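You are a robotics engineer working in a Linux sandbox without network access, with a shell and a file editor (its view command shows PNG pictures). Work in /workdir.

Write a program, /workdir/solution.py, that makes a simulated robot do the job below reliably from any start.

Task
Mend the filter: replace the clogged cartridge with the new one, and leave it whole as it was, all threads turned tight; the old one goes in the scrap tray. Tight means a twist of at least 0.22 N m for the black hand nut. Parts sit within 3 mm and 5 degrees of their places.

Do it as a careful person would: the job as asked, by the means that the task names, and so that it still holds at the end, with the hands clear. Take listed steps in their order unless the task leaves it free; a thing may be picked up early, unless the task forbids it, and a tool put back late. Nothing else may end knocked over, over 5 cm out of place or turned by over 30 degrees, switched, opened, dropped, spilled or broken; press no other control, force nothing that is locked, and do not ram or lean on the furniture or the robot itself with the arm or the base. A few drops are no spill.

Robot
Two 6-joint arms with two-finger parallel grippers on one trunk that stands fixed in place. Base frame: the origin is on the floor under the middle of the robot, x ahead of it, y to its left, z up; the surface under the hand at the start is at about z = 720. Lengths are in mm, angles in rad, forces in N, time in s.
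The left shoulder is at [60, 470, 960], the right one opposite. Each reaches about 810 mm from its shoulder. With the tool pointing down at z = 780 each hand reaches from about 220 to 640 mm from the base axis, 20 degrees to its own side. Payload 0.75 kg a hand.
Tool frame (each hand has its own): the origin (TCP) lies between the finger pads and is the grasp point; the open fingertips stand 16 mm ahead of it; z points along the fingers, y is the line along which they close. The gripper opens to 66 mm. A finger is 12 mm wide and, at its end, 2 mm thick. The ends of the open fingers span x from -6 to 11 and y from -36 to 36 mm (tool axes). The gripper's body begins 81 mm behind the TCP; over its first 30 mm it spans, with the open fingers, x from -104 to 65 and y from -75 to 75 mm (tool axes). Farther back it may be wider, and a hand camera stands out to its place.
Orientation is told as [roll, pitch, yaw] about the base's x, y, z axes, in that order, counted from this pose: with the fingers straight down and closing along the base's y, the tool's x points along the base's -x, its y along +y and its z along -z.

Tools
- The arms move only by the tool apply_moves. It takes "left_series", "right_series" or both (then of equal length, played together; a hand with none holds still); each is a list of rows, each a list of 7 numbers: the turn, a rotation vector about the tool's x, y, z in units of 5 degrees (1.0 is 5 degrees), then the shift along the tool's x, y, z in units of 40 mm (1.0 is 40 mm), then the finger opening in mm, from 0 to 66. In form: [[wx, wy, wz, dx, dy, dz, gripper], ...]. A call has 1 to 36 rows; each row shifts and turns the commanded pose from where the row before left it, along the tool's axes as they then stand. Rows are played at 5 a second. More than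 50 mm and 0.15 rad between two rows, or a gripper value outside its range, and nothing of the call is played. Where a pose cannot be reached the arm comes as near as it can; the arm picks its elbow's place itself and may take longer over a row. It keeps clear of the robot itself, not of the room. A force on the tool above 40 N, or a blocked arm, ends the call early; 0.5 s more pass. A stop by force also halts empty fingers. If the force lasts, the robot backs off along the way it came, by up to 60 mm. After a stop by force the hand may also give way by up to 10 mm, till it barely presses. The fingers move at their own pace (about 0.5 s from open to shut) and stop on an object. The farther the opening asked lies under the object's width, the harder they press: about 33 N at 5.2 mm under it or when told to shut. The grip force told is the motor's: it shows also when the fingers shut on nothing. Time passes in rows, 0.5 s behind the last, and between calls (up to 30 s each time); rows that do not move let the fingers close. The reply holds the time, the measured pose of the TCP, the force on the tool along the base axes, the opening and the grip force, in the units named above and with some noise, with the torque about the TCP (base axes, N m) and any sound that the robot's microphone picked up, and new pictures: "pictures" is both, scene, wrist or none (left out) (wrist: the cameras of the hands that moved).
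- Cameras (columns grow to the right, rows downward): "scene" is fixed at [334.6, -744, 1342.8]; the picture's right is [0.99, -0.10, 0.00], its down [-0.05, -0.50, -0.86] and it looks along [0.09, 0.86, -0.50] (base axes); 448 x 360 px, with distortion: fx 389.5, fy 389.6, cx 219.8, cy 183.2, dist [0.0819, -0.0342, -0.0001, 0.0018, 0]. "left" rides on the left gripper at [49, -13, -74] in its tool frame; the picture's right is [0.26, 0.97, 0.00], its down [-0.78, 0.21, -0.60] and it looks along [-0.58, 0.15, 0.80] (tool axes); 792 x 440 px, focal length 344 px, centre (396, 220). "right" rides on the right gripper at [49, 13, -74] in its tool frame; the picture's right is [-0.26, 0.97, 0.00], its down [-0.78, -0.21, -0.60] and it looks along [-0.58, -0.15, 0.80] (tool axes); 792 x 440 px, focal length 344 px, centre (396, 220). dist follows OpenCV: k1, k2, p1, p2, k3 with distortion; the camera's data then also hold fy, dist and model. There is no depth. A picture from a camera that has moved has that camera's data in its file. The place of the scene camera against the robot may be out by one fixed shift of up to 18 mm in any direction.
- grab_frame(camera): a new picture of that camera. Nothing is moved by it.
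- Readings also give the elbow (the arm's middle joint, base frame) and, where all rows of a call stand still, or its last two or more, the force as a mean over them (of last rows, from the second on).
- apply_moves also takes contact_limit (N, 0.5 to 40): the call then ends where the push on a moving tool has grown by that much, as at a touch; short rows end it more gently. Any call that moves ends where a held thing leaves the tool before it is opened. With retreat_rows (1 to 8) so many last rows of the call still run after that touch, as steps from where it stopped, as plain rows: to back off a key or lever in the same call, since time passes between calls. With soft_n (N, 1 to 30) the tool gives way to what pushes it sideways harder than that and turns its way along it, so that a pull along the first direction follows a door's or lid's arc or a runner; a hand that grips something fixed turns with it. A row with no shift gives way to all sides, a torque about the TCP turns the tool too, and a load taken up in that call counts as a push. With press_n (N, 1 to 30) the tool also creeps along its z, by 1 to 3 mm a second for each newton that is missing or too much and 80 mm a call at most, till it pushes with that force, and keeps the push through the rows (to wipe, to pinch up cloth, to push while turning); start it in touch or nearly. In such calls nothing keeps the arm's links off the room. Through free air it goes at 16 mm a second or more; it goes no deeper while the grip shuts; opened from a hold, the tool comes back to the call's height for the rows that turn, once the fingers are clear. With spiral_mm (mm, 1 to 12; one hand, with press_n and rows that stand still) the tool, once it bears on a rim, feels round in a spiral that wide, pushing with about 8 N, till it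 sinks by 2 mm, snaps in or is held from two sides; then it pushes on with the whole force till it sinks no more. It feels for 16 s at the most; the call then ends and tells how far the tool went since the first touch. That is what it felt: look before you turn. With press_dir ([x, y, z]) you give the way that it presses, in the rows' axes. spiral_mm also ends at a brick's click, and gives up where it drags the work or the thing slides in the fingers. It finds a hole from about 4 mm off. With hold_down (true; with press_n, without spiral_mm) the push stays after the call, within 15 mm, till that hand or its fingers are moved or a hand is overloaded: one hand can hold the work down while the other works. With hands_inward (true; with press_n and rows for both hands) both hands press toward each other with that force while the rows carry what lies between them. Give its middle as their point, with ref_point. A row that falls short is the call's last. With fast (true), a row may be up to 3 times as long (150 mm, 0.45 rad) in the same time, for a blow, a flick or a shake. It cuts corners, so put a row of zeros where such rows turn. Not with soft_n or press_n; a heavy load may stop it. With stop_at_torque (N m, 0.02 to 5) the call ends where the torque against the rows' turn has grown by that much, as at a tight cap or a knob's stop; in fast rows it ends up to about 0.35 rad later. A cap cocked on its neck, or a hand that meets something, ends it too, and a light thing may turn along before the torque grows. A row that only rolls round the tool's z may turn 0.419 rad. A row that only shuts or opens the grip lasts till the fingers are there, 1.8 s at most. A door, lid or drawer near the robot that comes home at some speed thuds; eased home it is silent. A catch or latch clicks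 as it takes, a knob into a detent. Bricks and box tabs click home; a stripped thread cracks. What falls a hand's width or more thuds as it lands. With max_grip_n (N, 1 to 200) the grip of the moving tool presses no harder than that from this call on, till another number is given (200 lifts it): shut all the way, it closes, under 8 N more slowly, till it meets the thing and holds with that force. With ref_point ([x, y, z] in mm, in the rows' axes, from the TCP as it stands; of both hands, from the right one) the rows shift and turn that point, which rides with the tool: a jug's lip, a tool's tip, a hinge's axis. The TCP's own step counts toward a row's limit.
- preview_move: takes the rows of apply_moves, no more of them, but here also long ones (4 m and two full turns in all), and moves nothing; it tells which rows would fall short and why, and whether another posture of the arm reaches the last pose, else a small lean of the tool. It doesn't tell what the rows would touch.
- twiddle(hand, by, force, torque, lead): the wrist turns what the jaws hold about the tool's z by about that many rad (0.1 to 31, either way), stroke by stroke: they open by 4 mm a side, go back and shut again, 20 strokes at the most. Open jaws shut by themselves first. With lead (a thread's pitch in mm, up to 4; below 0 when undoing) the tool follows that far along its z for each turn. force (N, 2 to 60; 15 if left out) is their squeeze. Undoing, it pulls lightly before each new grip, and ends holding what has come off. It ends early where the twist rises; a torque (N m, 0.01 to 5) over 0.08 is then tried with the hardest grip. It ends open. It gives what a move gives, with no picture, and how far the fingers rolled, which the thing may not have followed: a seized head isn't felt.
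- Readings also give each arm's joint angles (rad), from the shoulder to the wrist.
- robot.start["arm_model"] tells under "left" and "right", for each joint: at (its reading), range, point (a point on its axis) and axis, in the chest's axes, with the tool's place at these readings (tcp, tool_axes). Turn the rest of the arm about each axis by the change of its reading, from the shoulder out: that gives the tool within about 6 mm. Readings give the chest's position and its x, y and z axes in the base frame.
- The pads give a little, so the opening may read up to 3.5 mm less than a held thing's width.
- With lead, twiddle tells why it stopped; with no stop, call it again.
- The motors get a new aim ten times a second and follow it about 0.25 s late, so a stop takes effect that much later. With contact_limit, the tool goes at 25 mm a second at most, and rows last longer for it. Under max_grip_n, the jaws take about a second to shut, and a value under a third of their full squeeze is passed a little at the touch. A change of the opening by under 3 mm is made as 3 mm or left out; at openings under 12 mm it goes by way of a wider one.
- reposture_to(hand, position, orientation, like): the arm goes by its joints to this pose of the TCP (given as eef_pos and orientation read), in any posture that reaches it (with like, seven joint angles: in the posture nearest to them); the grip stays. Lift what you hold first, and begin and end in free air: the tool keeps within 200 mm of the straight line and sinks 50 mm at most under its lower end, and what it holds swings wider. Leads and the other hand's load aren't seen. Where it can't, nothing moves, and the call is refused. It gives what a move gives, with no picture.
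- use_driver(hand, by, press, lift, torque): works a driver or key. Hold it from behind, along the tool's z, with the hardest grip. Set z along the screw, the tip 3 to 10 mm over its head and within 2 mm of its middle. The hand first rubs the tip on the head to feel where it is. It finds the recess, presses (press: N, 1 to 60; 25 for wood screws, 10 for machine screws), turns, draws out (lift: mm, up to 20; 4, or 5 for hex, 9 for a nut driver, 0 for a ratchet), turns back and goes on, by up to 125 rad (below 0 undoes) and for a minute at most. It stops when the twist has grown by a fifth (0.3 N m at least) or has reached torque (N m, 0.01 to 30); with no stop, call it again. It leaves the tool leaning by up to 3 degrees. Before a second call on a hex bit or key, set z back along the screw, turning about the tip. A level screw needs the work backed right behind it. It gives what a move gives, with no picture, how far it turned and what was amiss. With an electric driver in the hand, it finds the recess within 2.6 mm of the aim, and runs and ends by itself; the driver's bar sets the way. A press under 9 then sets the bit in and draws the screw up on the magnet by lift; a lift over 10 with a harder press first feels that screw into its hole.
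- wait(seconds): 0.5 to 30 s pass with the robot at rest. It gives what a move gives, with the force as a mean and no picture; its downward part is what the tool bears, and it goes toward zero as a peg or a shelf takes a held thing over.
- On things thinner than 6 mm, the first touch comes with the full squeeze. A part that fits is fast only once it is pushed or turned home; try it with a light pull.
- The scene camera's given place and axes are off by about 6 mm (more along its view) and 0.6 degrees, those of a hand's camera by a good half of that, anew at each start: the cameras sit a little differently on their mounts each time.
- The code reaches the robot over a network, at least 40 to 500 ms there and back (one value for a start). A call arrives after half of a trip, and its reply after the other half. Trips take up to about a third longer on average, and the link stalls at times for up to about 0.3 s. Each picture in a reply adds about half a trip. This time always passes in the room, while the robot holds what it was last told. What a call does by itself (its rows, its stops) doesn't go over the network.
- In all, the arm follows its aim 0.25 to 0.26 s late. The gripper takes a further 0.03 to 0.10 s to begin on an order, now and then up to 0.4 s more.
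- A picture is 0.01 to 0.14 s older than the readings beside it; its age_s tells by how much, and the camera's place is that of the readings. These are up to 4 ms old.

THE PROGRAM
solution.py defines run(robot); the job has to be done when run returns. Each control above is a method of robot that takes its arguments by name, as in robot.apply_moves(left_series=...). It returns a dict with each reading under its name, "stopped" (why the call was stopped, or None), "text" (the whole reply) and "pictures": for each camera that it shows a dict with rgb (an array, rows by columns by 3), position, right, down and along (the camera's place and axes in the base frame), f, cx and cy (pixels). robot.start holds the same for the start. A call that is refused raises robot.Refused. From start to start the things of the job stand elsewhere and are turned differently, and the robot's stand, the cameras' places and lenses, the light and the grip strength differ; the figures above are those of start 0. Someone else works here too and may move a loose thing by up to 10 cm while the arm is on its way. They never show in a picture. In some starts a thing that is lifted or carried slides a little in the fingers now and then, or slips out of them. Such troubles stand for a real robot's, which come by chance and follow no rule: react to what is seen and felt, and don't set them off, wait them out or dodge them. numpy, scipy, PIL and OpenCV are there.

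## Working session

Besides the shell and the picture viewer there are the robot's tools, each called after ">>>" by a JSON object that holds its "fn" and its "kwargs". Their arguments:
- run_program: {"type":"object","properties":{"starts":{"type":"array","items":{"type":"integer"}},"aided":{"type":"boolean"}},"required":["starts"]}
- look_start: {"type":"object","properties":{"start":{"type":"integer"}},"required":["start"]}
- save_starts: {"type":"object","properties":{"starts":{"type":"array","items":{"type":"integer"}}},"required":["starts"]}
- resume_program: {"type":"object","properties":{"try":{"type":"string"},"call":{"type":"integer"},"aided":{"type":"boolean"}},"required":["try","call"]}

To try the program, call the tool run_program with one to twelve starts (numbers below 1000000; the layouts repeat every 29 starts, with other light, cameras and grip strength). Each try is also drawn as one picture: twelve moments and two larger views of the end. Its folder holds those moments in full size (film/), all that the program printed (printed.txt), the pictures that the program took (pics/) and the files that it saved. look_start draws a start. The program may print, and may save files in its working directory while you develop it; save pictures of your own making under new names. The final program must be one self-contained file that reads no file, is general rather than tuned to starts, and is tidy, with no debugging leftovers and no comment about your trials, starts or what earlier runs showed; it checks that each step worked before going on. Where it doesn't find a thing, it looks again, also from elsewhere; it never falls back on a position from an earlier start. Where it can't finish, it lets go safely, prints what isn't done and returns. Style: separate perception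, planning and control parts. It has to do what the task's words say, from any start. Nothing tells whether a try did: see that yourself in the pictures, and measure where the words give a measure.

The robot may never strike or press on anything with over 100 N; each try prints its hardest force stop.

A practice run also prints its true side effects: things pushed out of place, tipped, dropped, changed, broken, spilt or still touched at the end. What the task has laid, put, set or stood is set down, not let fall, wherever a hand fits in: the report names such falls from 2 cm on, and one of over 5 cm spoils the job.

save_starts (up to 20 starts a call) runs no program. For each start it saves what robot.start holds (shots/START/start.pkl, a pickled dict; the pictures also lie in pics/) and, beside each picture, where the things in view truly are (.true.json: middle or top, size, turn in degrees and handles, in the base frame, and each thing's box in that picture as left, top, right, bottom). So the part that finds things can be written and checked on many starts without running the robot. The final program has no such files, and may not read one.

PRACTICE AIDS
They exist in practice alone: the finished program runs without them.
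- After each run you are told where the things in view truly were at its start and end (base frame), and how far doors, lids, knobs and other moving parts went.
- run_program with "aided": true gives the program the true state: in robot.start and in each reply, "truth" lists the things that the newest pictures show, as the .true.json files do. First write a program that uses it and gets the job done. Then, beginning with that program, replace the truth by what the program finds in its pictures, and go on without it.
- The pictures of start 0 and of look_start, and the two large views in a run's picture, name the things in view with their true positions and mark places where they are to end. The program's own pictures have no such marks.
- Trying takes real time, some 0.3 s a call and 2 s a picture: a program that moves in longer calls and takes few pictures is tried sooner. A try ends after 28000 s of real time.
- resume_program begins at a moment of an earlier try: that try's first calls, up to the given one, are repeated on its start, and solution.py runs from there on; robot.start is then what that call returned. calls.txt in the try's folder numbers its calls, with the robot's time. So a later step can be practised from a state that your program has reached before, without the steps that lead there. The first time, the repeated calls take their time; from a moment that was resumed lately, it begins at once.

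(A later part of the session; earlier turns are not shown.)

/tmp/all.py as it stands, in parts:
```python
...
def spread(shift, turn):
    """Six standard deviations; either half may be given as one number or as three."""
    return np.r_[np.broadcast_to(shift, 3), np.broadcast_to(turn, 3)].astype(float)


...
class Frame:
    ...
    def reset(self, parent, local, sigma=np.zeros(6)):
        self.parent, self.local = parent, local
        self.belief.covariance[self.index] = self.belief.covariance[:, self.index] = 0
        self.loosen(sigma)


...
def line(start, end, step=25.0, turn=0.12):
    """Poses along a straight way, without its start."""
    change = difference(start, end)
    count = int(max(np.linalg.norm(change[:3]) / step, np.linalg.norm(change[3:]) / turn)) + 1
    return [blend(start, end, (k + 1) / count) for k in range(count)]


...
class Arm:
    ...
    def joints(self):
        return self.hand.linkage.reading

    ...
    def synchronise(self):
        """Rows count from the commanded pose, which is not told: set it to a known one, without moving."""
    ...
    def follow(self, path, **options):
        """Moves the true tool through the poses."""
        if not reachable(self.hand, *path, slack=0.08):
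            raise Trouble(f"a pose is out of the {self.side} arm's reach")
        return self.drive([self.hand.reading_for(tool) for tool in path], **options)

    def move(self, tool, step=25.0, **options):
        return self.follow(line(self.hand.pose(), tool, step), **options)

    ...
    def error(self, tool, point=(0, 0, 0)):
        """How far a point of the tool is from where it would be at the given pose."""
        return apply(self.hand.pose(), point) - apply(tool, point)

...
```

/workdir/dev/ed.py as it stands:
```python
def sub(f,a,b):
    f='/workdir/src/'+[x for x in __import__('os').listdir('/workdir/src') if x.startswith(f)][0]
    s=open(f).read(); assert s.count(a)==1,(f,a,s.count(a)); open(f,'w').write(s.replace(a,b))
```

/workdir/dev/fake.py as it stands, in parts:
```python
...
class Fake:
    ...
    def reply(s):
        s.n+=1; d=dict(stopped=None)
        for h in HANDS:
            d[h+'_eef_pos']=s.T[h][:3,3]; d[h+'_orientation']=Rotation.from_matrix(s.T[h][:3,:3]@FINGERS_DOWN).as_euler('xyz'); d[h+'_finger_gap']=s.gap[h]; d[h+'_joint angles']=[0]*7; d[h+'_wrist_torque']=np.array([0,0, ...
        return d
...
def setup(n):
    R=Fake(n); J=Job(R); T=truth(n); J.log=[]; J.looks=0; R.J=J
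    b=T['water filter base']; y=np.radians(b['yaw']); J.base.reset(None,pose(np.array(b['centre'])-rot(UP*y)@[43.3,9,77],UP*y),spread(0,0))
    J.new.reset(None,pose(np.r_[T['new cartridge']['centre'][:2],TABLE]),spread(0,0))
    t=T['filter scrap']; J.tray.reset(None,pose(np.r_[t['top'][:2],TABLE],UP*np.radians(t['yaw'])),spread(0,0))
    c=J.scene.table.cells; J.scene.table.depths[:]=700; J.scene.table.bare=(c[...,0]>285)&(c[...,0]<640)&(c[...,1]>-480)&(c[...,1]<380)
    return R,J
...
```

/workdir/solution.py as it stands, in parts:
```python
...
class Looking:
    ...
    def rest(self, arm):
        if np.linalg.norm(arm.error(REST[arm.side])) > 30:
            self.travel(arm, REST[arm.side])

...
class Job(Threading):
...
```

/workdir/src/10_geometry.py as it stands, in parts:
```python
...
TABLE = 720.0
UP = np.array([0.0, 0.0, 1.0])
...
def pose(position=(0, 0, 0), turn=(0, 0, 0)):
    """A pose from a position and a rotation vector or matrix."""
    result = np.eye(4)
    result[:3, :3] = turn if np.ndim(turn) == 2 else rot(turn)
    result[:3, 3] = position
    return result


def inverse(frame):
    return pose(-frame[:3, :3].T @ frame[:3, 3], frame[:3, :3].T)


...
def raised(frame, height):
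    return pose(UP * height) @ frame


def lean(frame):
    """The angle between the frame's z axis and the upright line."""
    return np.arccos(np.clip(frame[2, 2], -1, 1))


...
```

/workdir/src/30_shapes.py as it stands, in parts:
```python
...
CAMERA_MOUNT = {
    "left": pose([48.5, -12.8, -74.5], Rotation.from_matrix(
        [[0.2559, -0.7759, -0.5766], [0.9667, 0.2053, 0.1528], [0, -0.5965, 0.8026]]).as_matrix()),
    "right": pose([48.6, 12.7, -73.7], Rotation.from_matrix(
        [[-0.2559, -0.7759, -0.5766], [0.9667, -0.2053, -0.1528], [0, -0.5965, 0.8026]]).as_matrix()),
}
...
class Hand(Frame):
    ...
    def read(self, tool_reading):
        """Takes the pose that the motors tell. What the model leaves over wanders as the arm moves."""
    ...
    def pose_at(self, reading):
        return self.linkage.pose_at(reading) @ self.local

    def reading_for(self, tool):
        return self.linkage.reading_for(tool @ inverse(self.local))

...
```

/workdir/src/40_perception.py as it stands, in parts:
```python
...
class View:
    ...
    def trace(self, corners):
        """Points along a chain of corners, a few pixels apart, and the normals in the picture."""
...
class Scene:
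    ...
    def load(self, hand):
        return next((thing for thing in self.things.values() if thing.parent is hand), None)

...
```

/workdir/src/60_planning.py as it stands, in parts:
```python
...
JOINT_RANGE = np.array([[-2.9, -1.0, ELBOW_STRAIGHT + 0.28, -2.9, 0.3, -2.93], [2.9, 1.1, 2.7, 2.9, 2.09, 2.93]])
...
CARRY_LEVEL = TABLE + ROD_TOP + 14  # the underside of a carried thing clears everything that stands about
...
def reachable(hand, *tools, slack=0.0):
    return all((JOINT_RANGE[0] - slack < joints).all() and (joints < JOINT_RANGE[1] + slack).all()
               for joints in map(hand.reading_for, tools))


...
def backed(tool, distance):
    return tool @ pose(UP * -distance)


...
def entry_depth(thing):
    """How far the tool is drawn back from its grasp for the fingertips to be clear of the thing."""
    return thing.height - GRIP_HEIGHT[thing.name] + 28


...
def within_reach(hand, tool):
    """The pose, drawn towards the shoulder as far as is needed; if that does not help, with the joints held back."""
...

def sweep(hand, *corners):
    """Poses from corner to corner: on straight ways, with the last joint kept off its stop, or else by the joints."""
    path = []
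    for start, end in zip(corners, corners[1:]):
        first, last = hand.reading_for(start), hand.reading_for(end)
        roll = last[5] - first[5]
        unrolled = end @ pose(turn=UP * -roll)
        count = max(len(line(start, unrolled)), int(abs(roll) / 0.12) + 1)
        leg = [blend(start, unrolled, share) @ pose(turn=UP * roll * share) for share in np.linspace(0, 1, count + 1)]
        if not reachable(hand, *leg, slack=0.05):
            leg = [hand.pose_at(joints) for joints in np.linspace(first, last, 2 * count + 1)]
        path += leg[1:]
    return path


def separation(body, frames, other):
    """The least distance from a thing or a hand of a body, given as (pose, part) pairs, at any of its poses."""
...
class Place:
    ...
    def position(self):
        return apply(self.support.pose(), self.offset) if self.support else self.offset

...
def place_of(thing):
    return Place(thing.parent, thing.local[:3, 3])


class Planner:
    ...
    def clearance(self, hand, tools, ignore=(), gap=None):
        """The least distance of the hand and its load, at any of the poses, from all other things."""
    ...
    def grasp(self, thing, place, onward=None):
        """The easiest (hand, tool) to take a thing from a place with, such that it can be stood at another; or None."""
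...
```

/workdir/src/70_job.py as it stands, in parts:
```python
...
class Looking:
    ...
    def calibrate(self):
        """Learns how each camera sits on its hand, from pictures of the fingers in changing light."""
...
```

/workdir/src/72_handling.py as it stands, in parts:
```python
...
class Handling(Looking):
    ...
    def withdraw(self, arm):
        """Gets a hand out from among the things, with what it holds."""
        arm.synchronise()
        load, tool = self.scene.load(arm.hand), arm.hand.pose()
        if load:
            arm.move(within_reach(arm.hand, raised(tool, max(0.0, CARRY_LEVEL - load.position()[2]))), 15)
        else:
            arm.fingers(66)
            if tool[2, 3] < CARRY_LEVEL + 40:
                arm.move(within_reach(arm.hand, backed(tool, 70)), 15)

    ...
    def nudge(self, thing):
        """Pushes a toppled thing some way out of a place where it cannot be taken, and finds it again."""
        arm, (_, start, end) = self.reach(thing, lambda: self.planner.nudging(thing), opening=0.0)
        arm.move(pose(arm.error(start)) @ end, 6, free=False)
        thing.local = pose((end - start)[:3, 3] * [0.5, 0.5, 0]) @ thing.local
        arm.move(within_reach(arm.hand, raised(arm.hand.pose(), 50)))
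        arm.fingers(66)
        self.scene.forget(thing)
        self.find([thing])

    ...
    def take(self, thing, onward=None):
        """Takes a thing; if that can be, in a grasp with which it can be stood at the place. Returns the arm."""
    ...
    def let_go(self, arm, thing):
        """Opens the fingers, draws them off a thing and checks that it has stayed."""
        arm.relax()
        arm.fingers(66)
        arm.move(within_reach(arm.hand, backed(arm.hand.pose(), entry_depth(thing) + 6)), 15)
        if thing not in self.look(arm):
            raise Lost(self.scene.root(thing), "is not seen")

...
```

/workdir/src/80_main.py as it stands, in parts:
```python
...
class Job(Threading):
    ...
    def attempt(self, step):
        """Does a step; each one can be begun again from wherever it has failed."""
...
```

```bash
cd /workdir; export OMP_NUM_THREADS=1; cat > dev/g4.py <<'E'
src=open('/workdir/dev/fake.py').read().split("if __name__")[0]; exec(src)
np.set_printoptions(precision=2)
R,J=setup(6); hand=J.scene.hands['right']; print(JOINT_RANGE)
for k in (303,307,317,329):
    d=json.load(open(f'/workdir/runs/064_start600161/pics/{k}_right.json')); d=d.get('camera',d) if 'position' not in d else d
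    cam=pose(d['position'],np.c_[d['right'],d['down'],d['along']]); tool=cam@inverse(CAMERA_MOUNT['right'])
    hand.read(tool); print(k,tool[:3,3].round(),'tilt %.2f'%(np.pi-lean(tool)),hand.linkage.reading)
for dz in (0,-5,-10):
    t=raised(tool,dz); end=within_reach(hand,backed(t,70)); print('dz',dz,'end',end[:3,3].round(),'backed',backed(t,70)[:3,3].round(),hand.reading_for(backed(t,70)))
    for p in line(t,end,15): print('   ',p[:3,3].round(),hand.reading_for(p),reachable(hand,p,slack=.08))
E
python3 dev/g4.py; python3 - <<'E'
import pickle
s=pickle.load(open('/workdir/shots/6/start.pkl','rb'))
for j in s['arm_model']['right']['joints'] if 'joints' in s['arm_model']['right'] else []: print(j.get('range'))
E
```

```text
[[-2.9  -1.    0.48 -2.9   0.3  -2.93]
 [ 2.9   1.1   2.7   2.9   2.09  2.93]]
303 [433.  68. 961.] tilt 0.80 [ 0.91  0.62  1.18  0.34  0.59 -0.42]
307 [434.  67. 958.] tilt 0.80 [ 0.91  0.62  1.19  0.34  0.57 -0.43]
317 [434.  69. 854.] tilt 0.81 [ 0.91  0.77  1.3   0.58  0.33 -0.69]
329 [435.  69. 827.] tilt 0.82 [ 0.91  0.82  1.31  0.71  0.28 -0.82]
dz 0 end [ 281. -163.  875.] backed [414.  22. 875.] [ 0.88  0.58  1.57  0.83  0.27 -0.96]
    [426.  57. 830.] [ 0.91  0.77  1.4   0.82  0.25 -0.93] True
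    [418.  45. 832.] [ 0.9   0.72  1.48  0.93  0.23 -1.05] True
    [410.  32. 835.] [ 0.9   0.68  1.56  1.06  0.22 -1.18] False
    [402.  20. 837.] [ 0.9   0.63  1.63  1.2   0.2  -1.32] False
    [394.   8. 840.] [ 0.9   0.59  1.7   1.34  0.2  -1.47] False
    [386.  -4. 842.] [ 0.89  0.55  1.77  1.48  0.19 -1.61] False
    [378. -16. 845.] [ 0.89  0.51  1.84  1.61  0.2  -1.75] False
    [370. -29. 847.] [ 0.89  0.47  1.9   1.72  0.2  -1.87] False
    [362. -41. 850.] [ 0.88  0.43  1.96  1.83  0.21 -1.98] False
    [354. -53. 853.] [ 0.88  0.39  2.02  1.91  0.22 -2.07] False
    [346. -65. 855.] [ 0.87  0.36  2.08  1.99  0.23 -2.15] True
    [338. -77. 858.] [ 0.87  0.32  2.14  2.05  0.24 -2.21] True
    [329. -90. 860.] [ 0.86  0.28  2.2   2.1   0.25 -2.27] True
    [ 321. -102.  863.] [ 0.86  0.24  2.25  2.14  0.26 -2.31] True
    [ 313. -114.  865.] [ 0.85  0.2   2.31  2.16  0.27 -2.35] True
    [ 305. -126.  868.] [ 0.84  0.16  2.36  2.18  0.28 -2.37] True
    [ 297. -138.  870.] [ 0.84  0.11  2.41  2.2   0.29 -2.39] True
    [ 289. -151.  873.] [ 0.83  0.07  2.46  2.2   0.3  -2.4 ] True
    [ 281. -163.  875.] [ 0.82  0.03  2.51  2.19  0.31 -2.4 ] True
dz -5 end [ 288. -153.  870.] backed [414.  22. 870.] [ 0.88  0.59  1.58  0.86  0.27 -0.99]
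    [427.  57. 825.] [ 0.91  0.78  1.39  0.84  0.25 -0.95] True
    [419.  46. 827.] [ 0.9   0.74  1.47  0.96  0.23 -1.07] True
    [411.  34. 830.] [ 0.9   0.69  1.55  1.09  0.21 -1.21] False
    [404.  22. 832.] [ 0.9   0.65  1.62  1.22  0.2  -1.35] False
    [396.  11. 835.] [ 0.9   0.61  1.69  1.36  0.2  -1.49] False
    [388.  -1. 837.] [ 0.89  0.57  1.76  1.5   0.19 -1.63] False
    [381. -13. 840.] [ 0.89  0.53  1.82  1.62  0.2  -1.76] False
    [373. -24. 842.] [ 0.89  0.5   1.88  1.74  0.2  -1.88] False
    [365. -36. 845.] [ 0.88  0.46  1.94  1.84  0.21 -1.99] False
    [357. -48. 848.] [ 0.88  0.42  2.    1.92  0.22 -2.08] False
    [350. -60. 850.] [ 0.87  0.38  2.06  2.    0.23 -2.16] True
    [342. -71. 853.] [ 0.87  0.35  2.11  2.06  0.24 -2.22] True
    [334. -83. 855.] [ 0.87  0.31  2.17  2.11  0.25 -2.28] True
    [327. -95. 858.] [ 0.86  0.27  2.22  2.15  0.26 -2.32] True
    [ 319. -106.  860.] [ 0.85  0.23  2.27  2.18  0.27 -2.36] True
    [ 311. -118.  863.] [ 0.85  0.19  2.32  2.2   0.28 -2.39] True
    [ 303. -130.  865.] [ 0.84  0.15  2.37  2.22  0.29 -2.41] True
    [ 296. -141.  868.] [ 0.83  0.11  2.42  2.23  0.3  -2.43] True
    [ 288. -153.  870.] [ 0.82  0.07  2.47  2.23  0.31 -2.43] True
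dz -10 end [ 295. -143.  865.] backed [414.  22. 865.] [ 0.88  0.6   1.58  0.9   0.26 -1.02]
    [427.  57. 820.] [ 0.91  0.79  1.39  0.87  0.24 -0.98] True
    [419.  45. 823.] [ 0.9   0.74  1.47  1.    0.22 -1.11] True
    [411.  34. 825.] [ 0.9   0.7   1.55  1.13  0.21 -1.25] False
    [404.  22. 828.] [ 0.9   0.66  1.62  1.27  0.2  -1.4 ] False
    [396.  10. 831.] [ 0.9   0.62  1.69  1.42  0.19 -1.55] False
    [388.  -2. 833.] [ 0.89  0.58  1.76  1.55  0.19 -1.69] False
    [380. -14. 836.] [ 0.89  0.54  1.82  1.68  0.2  -1.82] False
    [373. -25. 839.] [ 0.89  0.5   1.89  1.79  0.2  -1.94] False
    [365. -37. 841.] [ 0.88  0.47  1.95  1.89  0.21 -2.04] False
    [357. -49. 844.] [ 0.88  0.43  2.01  1.97  0.22 -2.13] True
    [349. -61. 847.] [ 0.87  0.39  2.06  2.04  0.23 -2.2 ] True
    [342. -73. 849.] [ 0.87  0.35  2.12  2.1   0.25 -2.27] True
    [334. -84. 852.] [ 0.86  0.31  2.17  2.15  0.26 -2.32] True
    [326. -96. 855.] [ 0.86  0.28  2.23  2.18  0.27 -2.36] True
    [ 318. -108.  857.] [ 0.85  0.24  2.28  2.21  0.28 -2.4 ] True
    [ 310. -120.  860.] [ 0.85  0.2   2.33  2.23  0.29 -2.42] True
    [ 303. -132.  863.] [ 0.84  0.16  2.38  2.24  0.3  -2.44] True
    [ 295. -143.  865.] [ 0.83  0.12  2.43  2.25  0.31 -2.45] True
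```

```bash
cd /workdir; export OMP_NUM_THREADS=1; python3 - <<'E'
exec(open('/workdir/dev/ed.py').read())
sub('60','''def sweep(hand, *corners):
''','''def retreat(hand, goal):
    """A short way towards a goal: straight to a pose within reach, or else with the joints held back on the way."""
    path = line(hand.pose(), within_reach(hand, goal), 15)
    if reachable(hand, *path, slack=0.08):
        return path
    limits = JOINT_RANGE + [[-0.04], [0.04]]
    return [hand.pose_at(np.clip(hand.reading_for(tool), *limits)) for tool in line(hand.pose(), goal, 15)]


def sweep(hand, *corners):
''')
sub('72','arm.move(within_reach(arm.hand, raised(tool, max(0.0, CARRY_LEVEL - load.position()[2]))), 15)','arm.follow(retreat(arm.hand, raised(tool, max(0.0, CARRY_LEVEL - load.position()[2]))))')
sub('72','arm.move(within_reach(arm.hand, backed(tool, 70)), 15)','arm.follow(retreat(arm.hand, backed(tool, 70)))')
sub('72','arm.move(within_reach(arm.hand, raised(arm.hand.pose(), 50)))','arm.follow(retreat(arm.hand, raised(arm.hand.pose(), 50)))')
sub('72','arm.move(within_reach(arm.hand, backed(arm.hand.pose(), entry_depth(thing) + 6)), 15)','arm.follow(retreat(arm.hand, backed(arm.hand.pose(), entry_depth(thing) + 6)))')
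E
grep -n "arm.move(within" src/*.py; awk 'length>120' src/*.py
cat > dev/g5.py <<'E'
src=open('/workdir/dev/fake.py').read().split("if __name__")[0]; exec(src)
np.set_printoptions(precision=2)
d=json.load(open('/workdir/runs/064_start600161/pics/329_right.json')); d=d.get('camera',d) if 'position' not in d else d
tool0=pose(d['position'],np.c_[d['right'],d['down'],d['along']])@inverse(CAMERA_MOUNT['right'])
g=np.random.default_rng(0)
for k in range(10):
    R,J=setup(6); J.calibrate()
    for t in J.scene.things.values(): t.known=True
    tool=tool0@pose(turn=g.normal(0,.03,3)*(k>0)); foot=np.r_[tool[:2,3],TABLE]
    J.base.reset(None,pose(foot,UP*np.radians(-78)),spread(0,0)); J.first_turn=J.base.pose()[:3,:3]
    J.old.reset(J.tray,pose(UP*4),spread(0,0)); J.nut.reset(None,pose((441,402,TABLE)),spread(0,0)); J.housing.reset(None,pose((311,232,TABLE)),spread(0,0))
    J.new.reset(J.base,pose(UP*34),spread(0,0))
    R.T['right']=tool; J.rig.take(R.reply()); arm=J.arms['right']; j0=arm.joints()[4]; n0=len(R.trace)
    try:
        if k%2: arm.synchronise(); J.let_go(arm,J.new)
        else: J.withdraw(arm)
        path=[t for h,t in R.trace[n0:]]; room=J.planner.clearance(arm.hand,path,[J.base],66.)
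        j1=arm.joints()[4]; moved=np.linalg.norm(arm.error(tool))
        for st in (J.fit_new,J.fit_housing,J.fit_nut,J.clear_hands): J.attempt(st)
        print(k,'wrist %.2f -> %.2f moved %d room %.1f'%(j0,j1,moved,room),' '.join(J.log))
    except Exception as e: print(k,'wrist %.2f'%j0,'FAIL',e)
E
python3 dev/g5.py | grep -v slide
```

```text
Trouble: the nut cannot be reached where it seems to be
Trouble: the nut cannot be reached where it seems to be
Trouble: the nut cannot be reached where it seems to be
Trouble: the nut cannot be reached where it seems to be
Trouble: the nut cannot be reached where it seems to be
Trouble: the nut cannot be reached where it seems to be
Trouble: the nut cannot be reached where it seems to be
Trouble: the nut cannot be reached where it seems to be
0 wrist 0.28 FAIL the nut cannot be reached where it seems to be
Trouble: the nut cannot be reached where it seems to be
Trouble: the nut cannot be reached where it seems to be
Trouble: the nut cannot be reached where it seems to be
Trouble: the nut cannot be reached where it seems to be
Trouble: the nut cannot be reached where it seems to be
Trouble: the nut cannot be reached where it seems to be
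Trouble: the nut cannot be reached where it seems to be
Trouble: the nut cannot be reached where it seems to be
1 wrist 0.26 FAIL the nut cannot be reached where it seems to be
Trouble: the nut cannot be reached where it seems to be
Trouble: the nut cannot be reached where it seems to be
Trouble: the nut cannot be reached where it seems to be
Trouble: the nut cannot be reached where it seems to be
Trouble: the nut cannot be reached where it seems to be
Trouble: the nut cannot be reached where it seems to be
Trouble: the nut cannot be reached where it seems to be
Trouble: the nut cannot be reached where it seems to be
2 wrist 0.28 FAIL the nut cannot be reached where it seems to be
Trouble: the nut cannot be reached where it seems to be
Trouble: the nut cannot be reached where it seems to be
Trouble: the nut cannot be reached where it seems to be
Trouble: the nut cannot be reached where it seems to be
Trouble: the nut cannot be reached where it seems to be
Trouble: the nut cannot be reached where it seems to be
Trouble: the nut cannot be reached where it seems to be
Trouble: the nut cannot be reached where it seems to be
3 wrist 0.30 FAIL the nut cannot be reached where it seems to be
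Trouble: the nut cannot be reached where it seems to be
Trouble: the nut cannot be reached where it seems to be
Trouble: the nut cannot be reached where it seems to be
Trouble: the nut cannot be reached where it seems to be
Trouble: the nut cannot be reached where it seems to be
Trouble: the nut cannot be reached where it seems to be
Trouble: the nut cannot be reached where it seems to be
Trouble: the nut cannot be reached where it seems to be
4 wrist 0.35 FAIL the nut cannot be reached where it seems to be
Trouble: the nut cannot be reached where it seems to be
Trouble: the nut cannot be reached where it seems to be
Trouble: the nut cannot be reached where it seems to be
Trouble: the nut cannot be reached where it seems to be
Trouble: the nut cannot be reached where it seems to be
Trouble: the nut cannot be reached where it seems to be
Trouble: the nut cannot be reached where it seems to be
Trouble: the nut cannot be reached where it seems to be
5 wrist 0.29 FAIL the nut cannot be reached where it seems to be
Trouble: the nut cannot be reached where it seems to be
Trouble: the nut cannot be reached where it seems to be
Trouble: the nut cannot be reached where it seems to be
Trouble: the nut cannot be reached where it seems to be
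Trouble: the nut cannot be reached where it seems to be
Trouble: the nut cannot be reached where it seems to be
Trouble: the nut cannot be reached where it seems to be
Trouble: the nut cannot be reached where it seems to be
6 wrist 0.31 FAIL the nut cannot be reached where it seems to be
Trouble: the nut cannot be reached where it seems to be
Trouble: the nut cannot be reached where it seems to be
Trouble: the nut cannot be reached where it seems to be
Trouble: the nut cannot be reached where it seems to be
Trouble: the nut cannot be reached where it seems to be
Trouble: the nut cannot be reached where it seems to be
Trouble: the nut cannot be reached where it seems to be
Trouble: the nut cannot be reached where it seems to be
7 wrist 0.22 FAIL the nut cannot be reached where it seems to be
Trouble: the nut cannot be reached where it seems to be
Trouble: the nut cannot be reached where it seems to be
Trouble: the nut cannot be reached where it seems to be
Trouble: the nut cannot be reached where it seems to be
Trouble: the nut cannot be reached where it seems to be
Trouble: the nut cannot be reached where it seems to be
Trouble: the nut cannot be reached where it seems to be
Trouble: the nut cannot be reached where it seems to be
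8 wrist 0.26 FAIL the nut cannot be reached where it seems to be
Trouble: the nut cannot be reached where it seems to be
Trouble: the nut cannot be reached where it seems to be
Trouble: the nut cannot be reached where it seems to be
Trouble: the nut cannot be reached where it seems to be
Trouble: the nut cannot be reached where it seems to be
Trouble: the nut cannot be reached where it seems to be
Trouble: the nut cannot be reached where it seems to be
Trouble: the nut cannot be reached where it seems to be
9 wrist 0.30 FAIL the nut cannot be reached where it seems to be
```

```bash
cd /workdir; export OMP_NUM_THREADS=1; sed -i 's/(441,402,TABLE)/(441,502,TABLE)/' dev/g5.py; python3 dev/g5.py | grep -v slide | uniq | cut -c1-160
cat > dev/g6.py <<'E'
src=open('/workdir/dev/fake.py').read().split("if __name__")[0]; exec(src)
R,J=setup(6); J.calibrate(); P=J.planner
for t in J.scene.things.values(): t.known=True
J.old.reset(J.tray,pose(UP*4),spread(0,0)); J.new.reset(J.base,pose(UP*34),spread(0,0))
for withold in (True,False):
    J.old.known=withold; print('old in tray',withold,' (# = nut can be taken; rows x 340..560, columns y 120..480)')
    for x in range(340,570,20):
        row=''
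        for y in range(120,490,20):
            J.nut.reset(None,pose((x,y,TABLE)),spread(0,0))
            if separation([(pose(),q) for q in J.nut.parts],[J.nut.pose()],J.tray)<0 or np.hypot(x-510,y-290)<70: row+=' '; continue
            row+='#' if P.grasp(J.nut,place_of(J.nut)) else '.'
        print(x,row)
E
timeout 400 python3 dev/g6.py
```

```text
Trouble: the nut cannot be reached where it seems to be
0 wrist 0.28 FAIL the nut cannot be reached where it seems to be
Trouble: the nut cannot be reached where it seems to be
1 wrist 0.26 FAIL the nut cannot be reached where it seems to be
Trouble: the nut cannot be reached where it seems to be
2 wrist 0.28 FAIL the nut cannot be reached where it seems to be
Trouble: the nut cannot be reached where it seems to be
3 wrist 0.30 FAIL the nut cannot be reached where it seems to be
Trouble: the nut cannot be reached where it seems to be
4 wrist 0.35 FAIL the nut cannot be reached where it seems to be
Trouble: the nut cannot be reached where it seems to be
5 wrist 0.29 FAIL the nut cannot be reached where it seems to be
Trouble: the nut cannot be reached where it seems to be
6 wrist 0.31 FAIL the nut cannot be reached where it seems to be
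Trouble: the nut cannot be reached where it seems to be
7 wrist 0.22 FAIL the nut cannot be reached where it seems to be
Trouble: the nut cannot be reached where it seems to be
8 wrist 0.26 FAIL the nut cannot be reached where it seems to be
Trouble: the nut cannot be reached where it seems to be
9 wrist 0.30 FAIL the nut cannot be reached where it seems to be
old in tray True  (# = nut can be taken; rows x 340..560, columns y 120..480)
340 #################..
360 #################..
380 ################...
400 .#############.#...
420 .#.######..##......
440 ....#        ......
460 ....          .....
480 ....          .....
500 ....          .....
520 ...#          .....
540 ..##          .....
560 ###.          .....
old in tray False  (# = nut can be taken; rows x 340..560, columns y 120..480)
340 #################..
360 #################..
380 ################...
400 .#############.#...
420 .#.######..###.....
440 ...##        #.....
460 ...#          .....
480 ...#          .....
500 ...#          .....
520 ..##          .....
540 ..##          .....
560 ####          .....
```

```bash
cd /workdir; grep -n "^class Table" -A62 src/40_perception.py; ls runs/064_start600161/film
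```

```text
282:class Table:
283-    """A map of the table top. A wall stands at its left end, and a leaflet, leaning back, towards its far side."""
284-
285-    def __init__(self):
286-        self.cells = np.stack(np.meshgrid(np.arange(180, 800, 10.0), np.arange(-720, 720, 10.0), [TABLE]), -1)[:, :, 0]
287-        self.bare = np.zeros(self.cells.shape[:2], bool)
288-        self.depths = np.full(len(self.cells), 570.0)  # how far ahead each row of cells is open
289-
290-    def note(self, view):
291-        pixels = view.project(self.cells)[0]
292-        self.bare |= view.shows(pixels) & (sample(view.maps["wood"], pixels) > 0.7)
293-        ground = view.shows(pixels) & (sample(view.maps["ground"], pixels) > 0.7)
294-        self.depths = np.maximum(self.depths, (ground * self.cells[..., 0]).max(1))
295-
296-    def top(self):
297-        """The cells that the table covers, as far as it has been seen."""
298-        top = cv2.morphologyEx(self.bare.astype(np.uint8), cv2.MORPH_OPEN, np.ones((3, 3), np.uint8))
299-        return cv2.fillConvexPoly(top, cv2.convexHull(cv2.findNonZero(top)), 1) if top.any() else top
300-
301-    def inland(self, point):
302-        """How far a point lies within the table's edges."""
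303-        cell = (point[:2] - self.cells[0, 0, :2]) / 10
304-        return 10 * cv2.pointPolygonTest(cv2.convexHull(cv2.findNonZero(self.top())), tuple(map(float, cell)), True)
305-
306-    def room(self, points):
307-        """The least distance of the points from the table top, the wall, the leaflet and the robot's own trunk."""
308-        (x, y, z), rows = points.T, self.cells[:, 0, 1]
309-        wall = np.maximum(rows[self.bare.sum(1) > 12].max(initial=480) - y, 230 - x)
310-        leaflet = np.interp(y, rows, minimum_filter1d(self.depths, 7)) + 8 + 0.3 * (z - TABLE) - x
311-        leaflet = np.maximum(leaflet, z - TABLE - 280)
312-        trunk = np.maximum(x - TRUNK_FRONT, z - TRUNK_TOP)
313-        top = 4 * (z - TABLE)  # the height is known far better than the rest
314-        return min(wall.min(), leaflet.min(), trunk.min(), top.min())
315-
316-    def grid(self, near=None, radius=np.inf):
317-        """Points at which to seek a thing: on the table round a point, or anywhere ahead."""
318-        grid = np.stack(np.meshgrid(np.arange(200, 1000, 7.0), np.arange(-720, 720, 7.0), [0.0]), -1).reshape(-1, 3)
319-        if near is None:
320-            return grid
321-        top = cv2.dilate(self.top(), np.ones((5, 5), np.uint8))
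322-        on_top = sample(top, (grid[None, :, :2] - self.cells[0, 0, :2]) / 10)[0] > 0
323-        return grid[on_top & (np.linalg.norm(grid[:, :2] - near[:2], axis=1) < radius)]
324-
325-
326-class Scene:
327-    """What is known of the things and the hands, kept up to date from pictures."""
328-
329-    def __init__(self):
330-        self.belief = Belief()
331-        self.hands = {side: Hand(self.belief, side) for side in HANDS}
332-        self.things = {name: Thing(self.belief, name) for name in SHAPES}
333-        self.wood = {side: np.array([-0.54, 0.2, 4.95]) for side in HANDS}
334-        self.table = Table()
335-        base = self.things["base"]
336-        for name, height in SEATS.items():
337-            if name != "new cartridge":
338-                self.things[name].reset(base, pose(UP * height), spread((0.5, 0.5, 0.2), (0.002, 0.002, 0.05)))
339-
340-    def solids(self):
341-        return [thing for thing in self.things.values() if thing.known] + list(self.hands.values())
342-
343-    def group(self, thing):
344-        """A thing together with what it carries."""
00_0s.png
01_29s.png
02_66s.png
03_102s.png
04_130s.png
05_167s.png
06_212s.png
07_264s.png
08_329s.png
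09_432s.png
10_538s.png
11_641s.png
```

```bash
cd /workdir; export OMP_NUM_THREADS=1; sed -i 's/R,J=setup(6); J.calibrate()$/R,J=setup(6); J.calibrate(); c=J.scene.table.cells; J.scene.table.bare|=(c[...,0]>285)\&(c[...,0]<640)\&(c[...,1]>0)\&(c[...,1]<640)/' dev/g5.py; python3 dev/g5.py | grep -v slide | uniq | cut -c1-160
python3 - <<'E'
import cv2,numpy as np
ims=[cv2.resize(cv2.imread(f'/workdir/runs/064_start600161/film/{n}.png')[60:260,60:300],None,fx=2,fy=2,interpolation=cv2.INTER_CUBIC) for n in ('08_329s','09_432s','10_538s')]
cv2.imwrite('/workdir/dev/m.png',np.hstack(ims))
E
```

```text
0 wrist 0.28 -> 0.28 moved 70 room 10.4 hou l0.15 ->base nut l0.00 ->base
1 wrist 0.26 -> 0.26 moved 58 room 9.9 ->base hou l0.15 ->base nut l0.00 ->base
2 wrist 0.28 -> 0.31 moved 70 room 9.9 hou l0.15 ->base nut l0.00 ->base
3 wrist 0.30 -> 0.30 moved 58 room 9.6 ->base hou l0.15 ->base nut l0.00 ->base
4 wrist 0.35 -> 0.36 moved 70 room 9.7 hou l0.15 ->base nut l0.00 ->base
5 wrist 0.29 -> 0.30 moved 213 room 8.7 ->base hou l0.15 ->base nut l0.00 ->base
6 wrist 0.31 -> 0.30 moved 70 room 10.7 hou l0.15 ->base nut l0.00 ->base
7 wrist 0.22 -> 0.26 moved 59 room 3.3 ->base hou l0.15 ->base nut l0.00 ->base
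8 wrist 0.26 -> 0.31 moved 71 room 8.2 hou l0.15 ->base nut l0.00 ->base
9 wrist 0.30 -> 0.31 moved 213 room 8.7 ->base hou l0.15 ->base nut l0.00 ->base
```

View /workdir/dev/m.png

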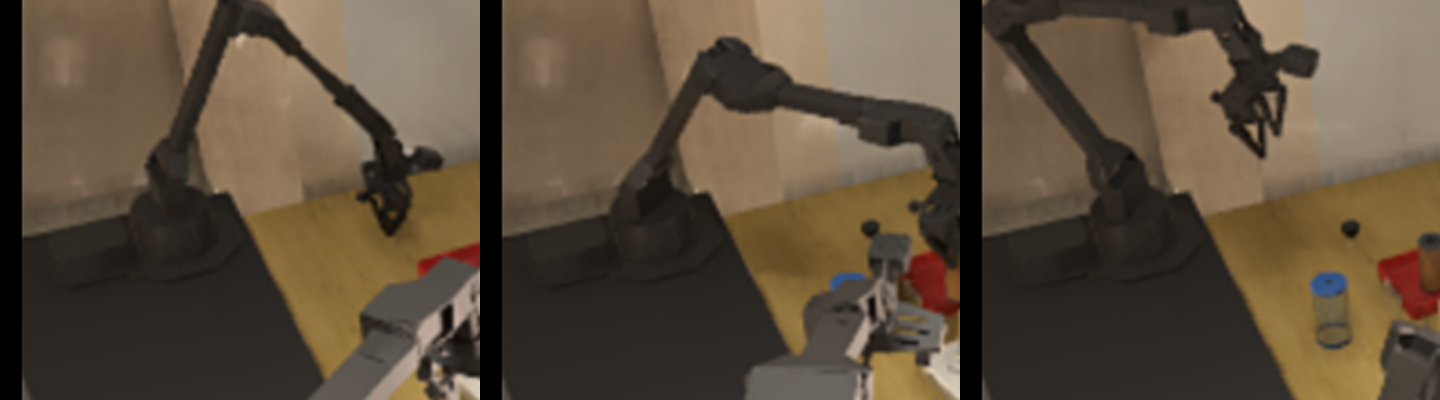

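```bash
cd /workdir; cat src/*.py > solution.py; cp solution.py bak/final_1230h.py; rm -rf bak/src_1230h; cp -r src bak/src_1230h; cat >> solution.py <<'E'


def run(robot):
    J = Job(robot); arm = J.arms["right"]
    print("before", arm.joints().round(2), arm.hand.position().round())
    J.withdraw(arm); print("withdrawn", arm.joints().round(2), arm.hand.position().round())
    J.rest(arm); print("at rest", arm.joints().round(2), arm.hand.position().round())
E
python3 -m py_compile solution.py && echo ok
```

```text
ok
```

>>> {"fn": "resume_program", "kwargs": {"try": "064_start600161", "call": 289}}

```text
start 600161: the program ran to its end; ended at 609 s after 4 calls; force stops 0; side effects: none; picture: runs/065_start600161/film.png
truly, at the start (base frame, mm): water filter base middle [465.0, 19.0, 797.0], turned -78.0 degrees; new cartridge middle [453.0, -216.0, 770.0], turned -22.0 degrees; clear filter housing middle [447.0, 59.0, 805.0], turned -78.0 degrees; black hand nut middle [447.0, 59.0, 877.0], turned -78.0 degrees; clogged cartridge middle [447.0, 59.0, 804.0], turned -78.0 degrees; filter scrap top [510.0, 290.0, 724.0], turned -87.0 degrees; scrap tray middle [510.0, 290.0, 737.0], turned -87.0 degrees
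truly, at the end (base frame, mm): water filter base middle [453.0, 30.0, 797.0], turned -78.0 degrees; new cartridge middle [436.0, 70.0, 804.0], turned 147.0 degrees; clear filter housing middle [311.0, 232.0, 779.0], turned -85.0 degrees; black hand nut middle [441.0, 502.0, 733.0], turned 29.0 degrees; clogged cartridge middle [514.0, 289.0, 774.0], turned -67.0 degrees; filter scrap top [510.0, 290.0, 724.0], turned -87.0 degrees; scrap tray middle [510.0, 290.0, 737.0], turned -87.0 degrees
before [ 0.91  0.82  1.31  0.72  0.28 -0.82] [436.  70. 828.]
withdrawn [ 0.88  0.59  1.57  0.85  0.27 -0.98] [415.  23. 875.]
at rest [ 0.62 -0.48  2.03  0.    1.37 -0.  ] [ 269. -322. 1063.]
```

```bash
cd /workdir; cat src/*.py > solution.py; cmp solution.py bak/final_1230h.py && md5sum solution.py; awk 'length>120' solution.py | wc -l; diff bak/final_1230g.py solution.py
```

```text
5f9a79298fc76f0e0fec1cb98aeb0a25  solution.py
0
1237a1238,1246
> def retreat(hand, goal):
>     """A short way towards a goal: straight to a pose within reach, or else with the joints held back on the way."""
>     path = line(hand.pose(), within_reach(hand, goal), 15)
>     if reachable(hand, *path, slack=0.08):
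>         return path
>     limits = JOINT_RANGE + [[-0.04], [0.04]]
>     return [hand.pose_at(np.clip(hand.reading_for(tool), *limits)) for tool in line(hand.pose(), goal, 15)]
> 
> 
1714c1723
<             arm.move(within_reach(arm.hand, raised(tool, max(0.0, CARRY_LEVEL - load.position()[2]))), 15)
---
>             arm.follow(retreat(arm.hand, raised(tool, max(0.0, CARRY_LEVEL - load.position()[2]))))
1718c1727
<                 arm.move(within_reach(arm.hand, backed(tool, 70)), 15)
---
>                 arm.follow(retreat(arm.hand, backed(tool, 70)))
1793c1802
<         arm.move(within_reach(arm.hand, raised(arm.hand.pose(), 50)))
---
>         arm.follow(retreat(arm.hand, raised(arm.hand.pose(), 50)))
1929c1938
<         arm.move(within_reach(arm.hand, backed(arm.hand.pose(), entry_depth(thing) + 6)), 15)
---
>         arm.follow(retreat(arm.hand, backed(arm.hand.pose(), entry_depth(thing) + 6)))
```

```bash
cd /workdir; cmp solution.py bak/final_1230h.py && echo "clean build in place"
```

```text
clean build in place
```

>>> {"fn": "run_program", "kwargs": {"starts": [600148,600149,600150,600151,600152,600165,600166,600167,600168,600169,600170,600190]}}

```text
start 600148: the program ran to its end; ended at 763 s after 445 calls; force stops 0; side effects: none; picture: runs/066_start600148/film.png
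truly, at the start (base frame, mm): water filter base middle [483.0, 7.0, 797.0], turned -61.0 degrees; new cartridge middle [289.0, -64.0, 770.0], turned -170.0 degrees; clear filter housing middle [454.0, 40.0, 805.0], turned -61.0 degrees; black hand nut middle [454.0, 40.0, 877.0], turned -61.0 degrees; clogged cartridge middle [454.0, 40.0, 804.0], turned -61.0 degrees; filter scrap top [510.0, 240.0, 724.0], turned -87.0 degrees; scrap tray middle [510.0, 240.0, 737.0], turned -87.0 degrees
truly, at the end (base frame, mm): water filter base middle [478.0, 5.0, 797.0], turned -63.0 degrees; new cartridge middle [451.0, 39.0, 804.0], turned -155.0 degrees; clear filter housing middle [451.0, 39.0, 805.0], turned -57.0 degrees; black hand nut middle [451.0, 39.0, 877.0], turned 165.0 degrees; clogged cartridge middle [513.0, 240.0, 774.0], turned -45.0 degrees; filter scrap top [510.0, 240.0, 724.0], turned -87.0 degrees; scrap tray middle [510.0, 240.0, 737.0], turned -87.0 degrees
The filter is mended.

start 600149: the program ran to its end; ended at 773 s after 431 calls; force stops 0; side effects: none; picture: runs/066_start600149/film.png
truly, at the start (base frame, mm): water filter base middle [354.0, -25.0, 797.0], turned -84.0 degrees; new cartridge middle [489.0, -20.0, 770.0], turned 130.0 degrees; clear filter housing middle [341.0, 17.0, 805.0], turned -84.0 degrees; black hand nut middle [341.0, 17.0, 877.0], turned -84.0 degrees; clogged cartridge middle [341.0, 17.0, 804.0], turned -84.0 degrees; filter scrap top [510.0, 240.0, 724.0], turned -87.0 degrees; scrap tray middle [510.0, 240.0, 737.0], turned -87.0 degrees
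truly, at the end (base frame, mm): water filter base middle [355.0, -23.0, 797.0], turned -88.0 degrees; new cartridge middle [344.0, 19.0, 804.0], turned 142.0 degrees; clear filter housing middle [345.0, 18.0, 805.0], turned -86.0 degrees; black hand nut middle [345.0, 19.0, 877.0], turned 73.0 degrees; clogged cartridge middle [512.0, 240.0, 774.0], turned -43.0 degrees; filter scrap top [510.0, 240.0, 724.0], turned -87.0 degrees; scrap tray middle [510.0, 240.0, 737.0], turned -87.0 degrees
The filter is mended.

start 600150: the program ran to its end; ended at 765 s after 409 calls; force stops 0; side effects: none; picture: runs/066_start600150/film.png
truly, at the start (base frame, mm): water filter base middle [390.0, 4.0, 797.0], turned -67.0 degrees; new cartridge middle [609.0, -183.0, 770.0], turned -111.0 degrees; clear filter housing middle [365.0, 39.0, 805.0], turned -67.0 degrees; black hand nut middle [365.0, 39.0, 877.0], turned -67.0 degrees; clogged cartridge middle [365.0, 39.0, 804.0], turned -67.0 degrees; filter scrap top [510.0, 240.0, 724.0], turned -87.0 degrees; scrap tray middle [510.0, 240.0, 737.0], turned -87.0 degrees
truly, at the end (base frame, mm): water filter base middle [388.0, 4.0, 797.0], turned -65.0 degrees; new cartridge middle [362.0, 39.0, 804.0], turned -78.0 degrees; clear filter housing middle [362.0, 39.0, 805.0], turned -65.0 degrees; black hand nut middle [362.0, 39.0, 877.0], turned 75.0 degrees; clogged cartridge middle [514.0, 240.0, 774.0], turned -38.0 degrees; filter scrap top [510.0, 240.0, 724.0], turned -87.0 degrees; scrap tray middle [510.0, 240.0, 737.0], turned -87.0 degrees
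The filter is mended.

start 600151: the program ran to its end; ended at 716 s after 395 calls; force stops 0; side effects: none; picture: runs/066_start600151/film.png
truly, at the start (base frame, mm): water filter base middle [388.0, -113.0, 797.0], turned -107.0 degrees; new cartridge middle [519.0, -47.0, 770.0], turned -173.0 degrees; clear filter housing middle [392.0, -69.0, 805.0], turned -107.0 degrees; black hand nut middle [392.0, -69.0, 877.0], turned -107.0 degrees; clogged cartridge middle [392.0, -69.0, 804.0], turned -107.0 degrees; filter scrap top [560.0, 140.0, 724.0], turned -87.0 degrees; scrap tray middle [560.0, 140.0, 737.0], turned -87.0 degrees
truly, at the end (base frame, mm): water filter base middle [389.0, -113.0, 797.0], turned -106.0 degrees; new cartridge middle [392.0, -70.0, 804.0], turned -164.0 degrees; clear filter housing middle [392.0, -70.0, 805.0], turned -105.0 degrees; black hand nut middle [392.0, -70.0, 877.0], turned 33.0 degrees; clogged cartridge middle [561.0, 139.0, 774.0], turned -85.0 degrees; filter scrap top [560.0, 140.0, 724.0], turned -87.0 degrees
The filter is mended.

start 600152: the program ran to its end; ended at 971 s after 432 calls; force stops 0; side effects: none; picture: runs/066_start600152/film.png
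truly, at the start (base frame, mm): water filter base middle [541.0, -270.0, 797.0], turned -70.0 degrees; new cartridge middle [461.0, -4.0, 770.0], turned 34.0 degrees; clear filter housing middle [518.0, -232.0, 805.0], turned -70.0 degrees; black hand nut middle [518.0, -232.0, 877.0], turned -70.0 degrees; clogged cartridge middle [518.0, -232.0, 804.0], turned -70.0 degrees; filter scrap top [610.0, 90.0, 724.0], turned -87.0 degrees; scrap tray middle [610.0, 90.0, 737.0], turned -87.0 degrees
truly, at the end (base frame, mm): water filter base middle [536.0, -268.0, 797.0], turned -67.0 degrees; new cartridge middle [511.0, -232.0, 804.0], turned 33.0 degrees; clear filter housing middle [511.0, -233.0, 805.0], turned -62.0 degrees; black hand nut middle [511.0, -232.0, 877.0], turned 93.0 degrees; clogged cartridge middle [612.0, 89.0, 774.0], turned -9.0 degrees; filter scrap top [610.0, 90.0, 724.0], turned -87.0 degrees
The filter is mended.

start 600165: the program ran to its end; ended at 695 s after 411 calls; force stops 0; side effects: none; picture: runs/066_start600165/film.png
truly, at the start (base frame, mm): water filter base middle [414.0, 44.0, 797.0], turned -68.0 degrees; new cartridge middle [599.0, -105.0, 770.0], turned 66.0 degrees; clear filter housing middle [390.0, 81.0, 805.0], turned -68.0 degrees; black hand nut middle [390.0, 81.0, 877.0], turned -68.0 degrees; clogged cartridge middle [390.0, 81.0, 804.0], turned -68.0 degrees; filter scrap top [610.0, 140.0, 724.0], turned -87.0 degrees; scrap tray middle [610.0, 140.0, 737.0], turned -87.0 degrees
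truly, at the end (base frame, mm): water filter base middle [415.0, 46.0, 797.0], turned -66.0 degrees; new cartridge middle [389.0, 82.0, 804.0], turned 100.0 degrees; clear filter housing middle [390.0, 82.0, 805.0], turned -66.0 degrees; black hand nut middle [390.0, 82.0, 877.0], turned 84.0 degrees; clogged cartridge middle [612.0, 140.0, 774.0], turned -51.0 degrees; filter scrap top [610.0, 140.0, 724.0], turned -87.0 degrees
The filter is mended.

start 600166: the program ran to its end; ended at 872 s after 463 calls; force stops 0; side effects: none; picture: runs/066_start600166/film.png
truly, at the start (base frame, mm): water filter base middle [439.0, -14.0, 797.0], turned -76.0 degrees; new cartridge middle [400.0, -294.0, 770.0], turned -80.0 degrees; clear filter housing middle [419.0, 26.0, 805.0], turned -76.0 degrees; black hand nut middle [419.0, 26.0, 877.0], turned -76.0 degrees; clogged cartridge middle [419.0, 26.0, 804.0], turned -76.0 degrees; filter scrap top [560.0, 190.0, 724.0], turned -87.0 degrees; scrap tray middle [560.0, 190.0, 737.0], turned -87.0 degrees
truly, at the end (base frame, mm): water filter base middle [437.0, -9.0, 797.0], turned -89.0 degrees; new cartridge middle [426.0, 34.0, 804.0], turned 136.0 degrees; clear filter housing middle [427.0, 34.0, 805.0], turned -83.0 degrees; black hand nut middle [427.0, 34.0, 877.0], turned 99.0 degrees; clogged cartridge middle [562.0, 190.0, 774.0], turned -50.0 degrees; filter scrap top [560.0, 190.0, 724.0], turned -87.0 degrees
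The filter is mended.

start 600167: the program ran to its end; ended at 855 s after 410 calls; force stops 0; side effects: none; picture: runs/066_start600167/film.png
truly, at the start (base frame, mm): water filter base middle [441.0, -273.0, 797.0], turned -122.0 degrees; new cartridge middle [529.0, -64.0, 770.0], turned -27.0 degrees; clear filter housing middle [456.0, -232.0, 805.0], turned -122.0 degrees; black hand nut middle [456.0, -232.0, 877.0], turned -122.0 degrees; clogged cartridge middle [456.0, -232.0, 804.0], turned -122.0 degrees; filter scrap top [610.0, 190.0, 724.0], turned -87.0 degrees; scrap tray middle [610.0, 190.0, 737.0], turned -87.0 degrees
truly, at the end (base frame, mm): water filter base middle [441.0, -273.0, 797.0], turned -120.0 degrees; new cartridge middle [455.0, -231.0, 804.0], turned -34.0 degrees; clear filter housing middle [455.0, -231.0, 805.0], turned -118.0 degrees; black hand nut middle [454.0, -232.0, 877.0], turned 46.0 degrees; clogged cartridge middle [614.0, 189.0, 774.0], turned -67.0 degrees; filter scrap top [610.0, 190.0, 724.0], turned -87.0 degrees
The filter is mended.

start 600168: the program ran to its end; ended at 920 s after 421 calls; force stops 0; side effects: none; picture: runs/066_start600168/film.png
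truly, at the start (base frame, mm): water filter base middle [346.0, -227.0, 797.0], turned -134.0 degrees; new cartridge middle [373.0, -46.0, 770.0], turned 110.0 degrees; clear filter housing middle [369.0, -190.0, 805.0], turned -134.0 degrees; black hand nut middle [369.0, -190.0, 877.0], turned -134.0 degrees; clogged cartridge middle [369.0, -190.0, 804.0], turned -134.0 degrees; filter scrap top [460.0, 140.0, 724.0], turned -87.0 degrees; scrap tray middle [460.0, 140.0, 737.0], turned -87.0 degrees; leaflet middle [648.0, -196.0, 853.0], turned -108.0 degrees
truly, at the end (base frame, mm): water filter base middle [349.0, -226.0, 797.0], turned -132.0 degrees; new cartridge middle [370.0, -188.0, 804.0], turned 96.0 degrees; clear filter housing middle [370.0, -188.0, 805.0], turned -126.0 degrees; black hand nut middle [370.0, -188.0, 877.0], turned 18.0 degrees; clogged cartridge middle [463.0, 139.0, 774.0], turned -78.0 degrees; filter scrap top [460.0, 140.0, 724.0], turned -87.0 degrees; scrap tray middle [460.0, 140.0, 737.0], turned -87.0 degrees
The filter is mended.

start 600169: the program ran to its end; ended at 715 s after 394 calls; force stops 0; side effects: none; picture: runs/066_start600169/film.png
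truly, at the start (base frame, mm): water filter base middle [334.0, -253.0, 797.0], turned -116.0 degrees; new cartridge middle [498.0, -165.0, 770.0], turned 131.0 degrees; clear filter housing middle [345.0, -210.0, 805.0], turned -116.0 degrees; black hand nut middle [345.0, -210.0, 877.0], turned -116.0 degrees; clogged cartridge middle [345.0, -210.0, 804.0], turned -116.0 degrees; filter scrap top [346.0, -22.0, 724.0], turned -87.0 degrees; scrap tray middle [346.0, -22.0, 737.0], turned -87.0 degrees
truly, at the end (base frame, mm): water filter base middle [332.0, -249.0, 797.0], turned -120.0 degrees; new cartridge middle [345.0, -207.0, 804.0], turned 130.0 degrees; clear filter housing middle [345.0, -208.0, 805.0], turned -133.0 degrees; black hand nut middle [345.0, -207.0, 877.0], turned 16.0 degrees; clogged cartridge middle [347.0, -21.0, 774.0], turned -102.0 degrees; filter scrap top [346.0, -22.0, 724.0], turned -87.0 degrees
The filter is mended.

start 600170: the program ran to its end; ended at 883 s after 480 calls; force stops 0; side effects: none; picture: runs/066_start600170/film.png
truly, at the start (base frame, mm): water filter base middle [507.0, 69.0, 797.0], turned -136.0 degrees; new cartridge middle [561.0, -261.0, 770.0], turned 149.0 degrees; clear filter housing middle [531.0, 105.0, 805.0], turned -136.0 degrees; black hand nut middle [531.0, 105.0, 877.0], turned -136.0 degrees; clogged cartridge middle [531.0, 105.0, 804.0], turned -136.0 degrees; filter scrap top [610.0, 290.0, 724.0], turned -87.0 degrees; scrap tray middle [610.0, 290.0, 737.0], turned -87.0 degrees
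truly, at the end (base frame, mm): water filter base middle [501.0, 73.0, 797.0], turned -137.0 degrees; new cartridge middle [527.0, 109.0, 804.0], turned -87.0 degrees; clear filter housing middle [527.0, 109.0, 805.0], turned -133.0 degrees; black hand nut middle [526.0, 109.0, 877.0], turned 35.0 degrees; clogged cartridge middle [614.0, 290.0, 774.0], turned -128.0 degrees; filter scrap top [610.0, 290.0, 724.0], turned -87.0 degrees
The filter is mended.

start 600190: the program ran to its end; ended at 763 s after 434 calls; force stops 0; side effects: none; picture: runs/066_start600190/film.png
truly, at the start (base frame, mm): water filter base middle [465.0, 19.0, 797.0], turned -78.0 degrees; new cartridge middle [453.0, -216.0, 770.0], turned -22.0 degrees; clear filter housing middle [447.0, 59.0, 805.0], turned -78.0 degrees; black hand nut middle [447.0, 59.0, 877.0], turned -78.0 degrees; clogged cartridge middle [447.0, 59.0, 804.0], turned -78.0 degrees; filter scrap top [510.0, 290.0, 724.0], turned -87.0 degrees
truly, at the end (base frame, mm): water filter base middle [456.0, 31.0, 797.0], turned -83.0 degrees; new cartridge middle [442.0, 72.0, 804.0], turned -121.0 degrees; clear filter housing middle [442.0, 72.0, 805.0], turned -84.0 degrees; black hand nut middle [442.0, 72.0, 877.0], turned 128.0 degrees; clogged cartridge middle [514.0, 289.0, 774.0], turned -62.0 degrees; filter scrap top [510.0, 290.0, 724.0], turned -87.0 degrees; scrap tray middle [510.0, 290.0, 737.0], turned -87.0 degrees
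The filter is mended.
```

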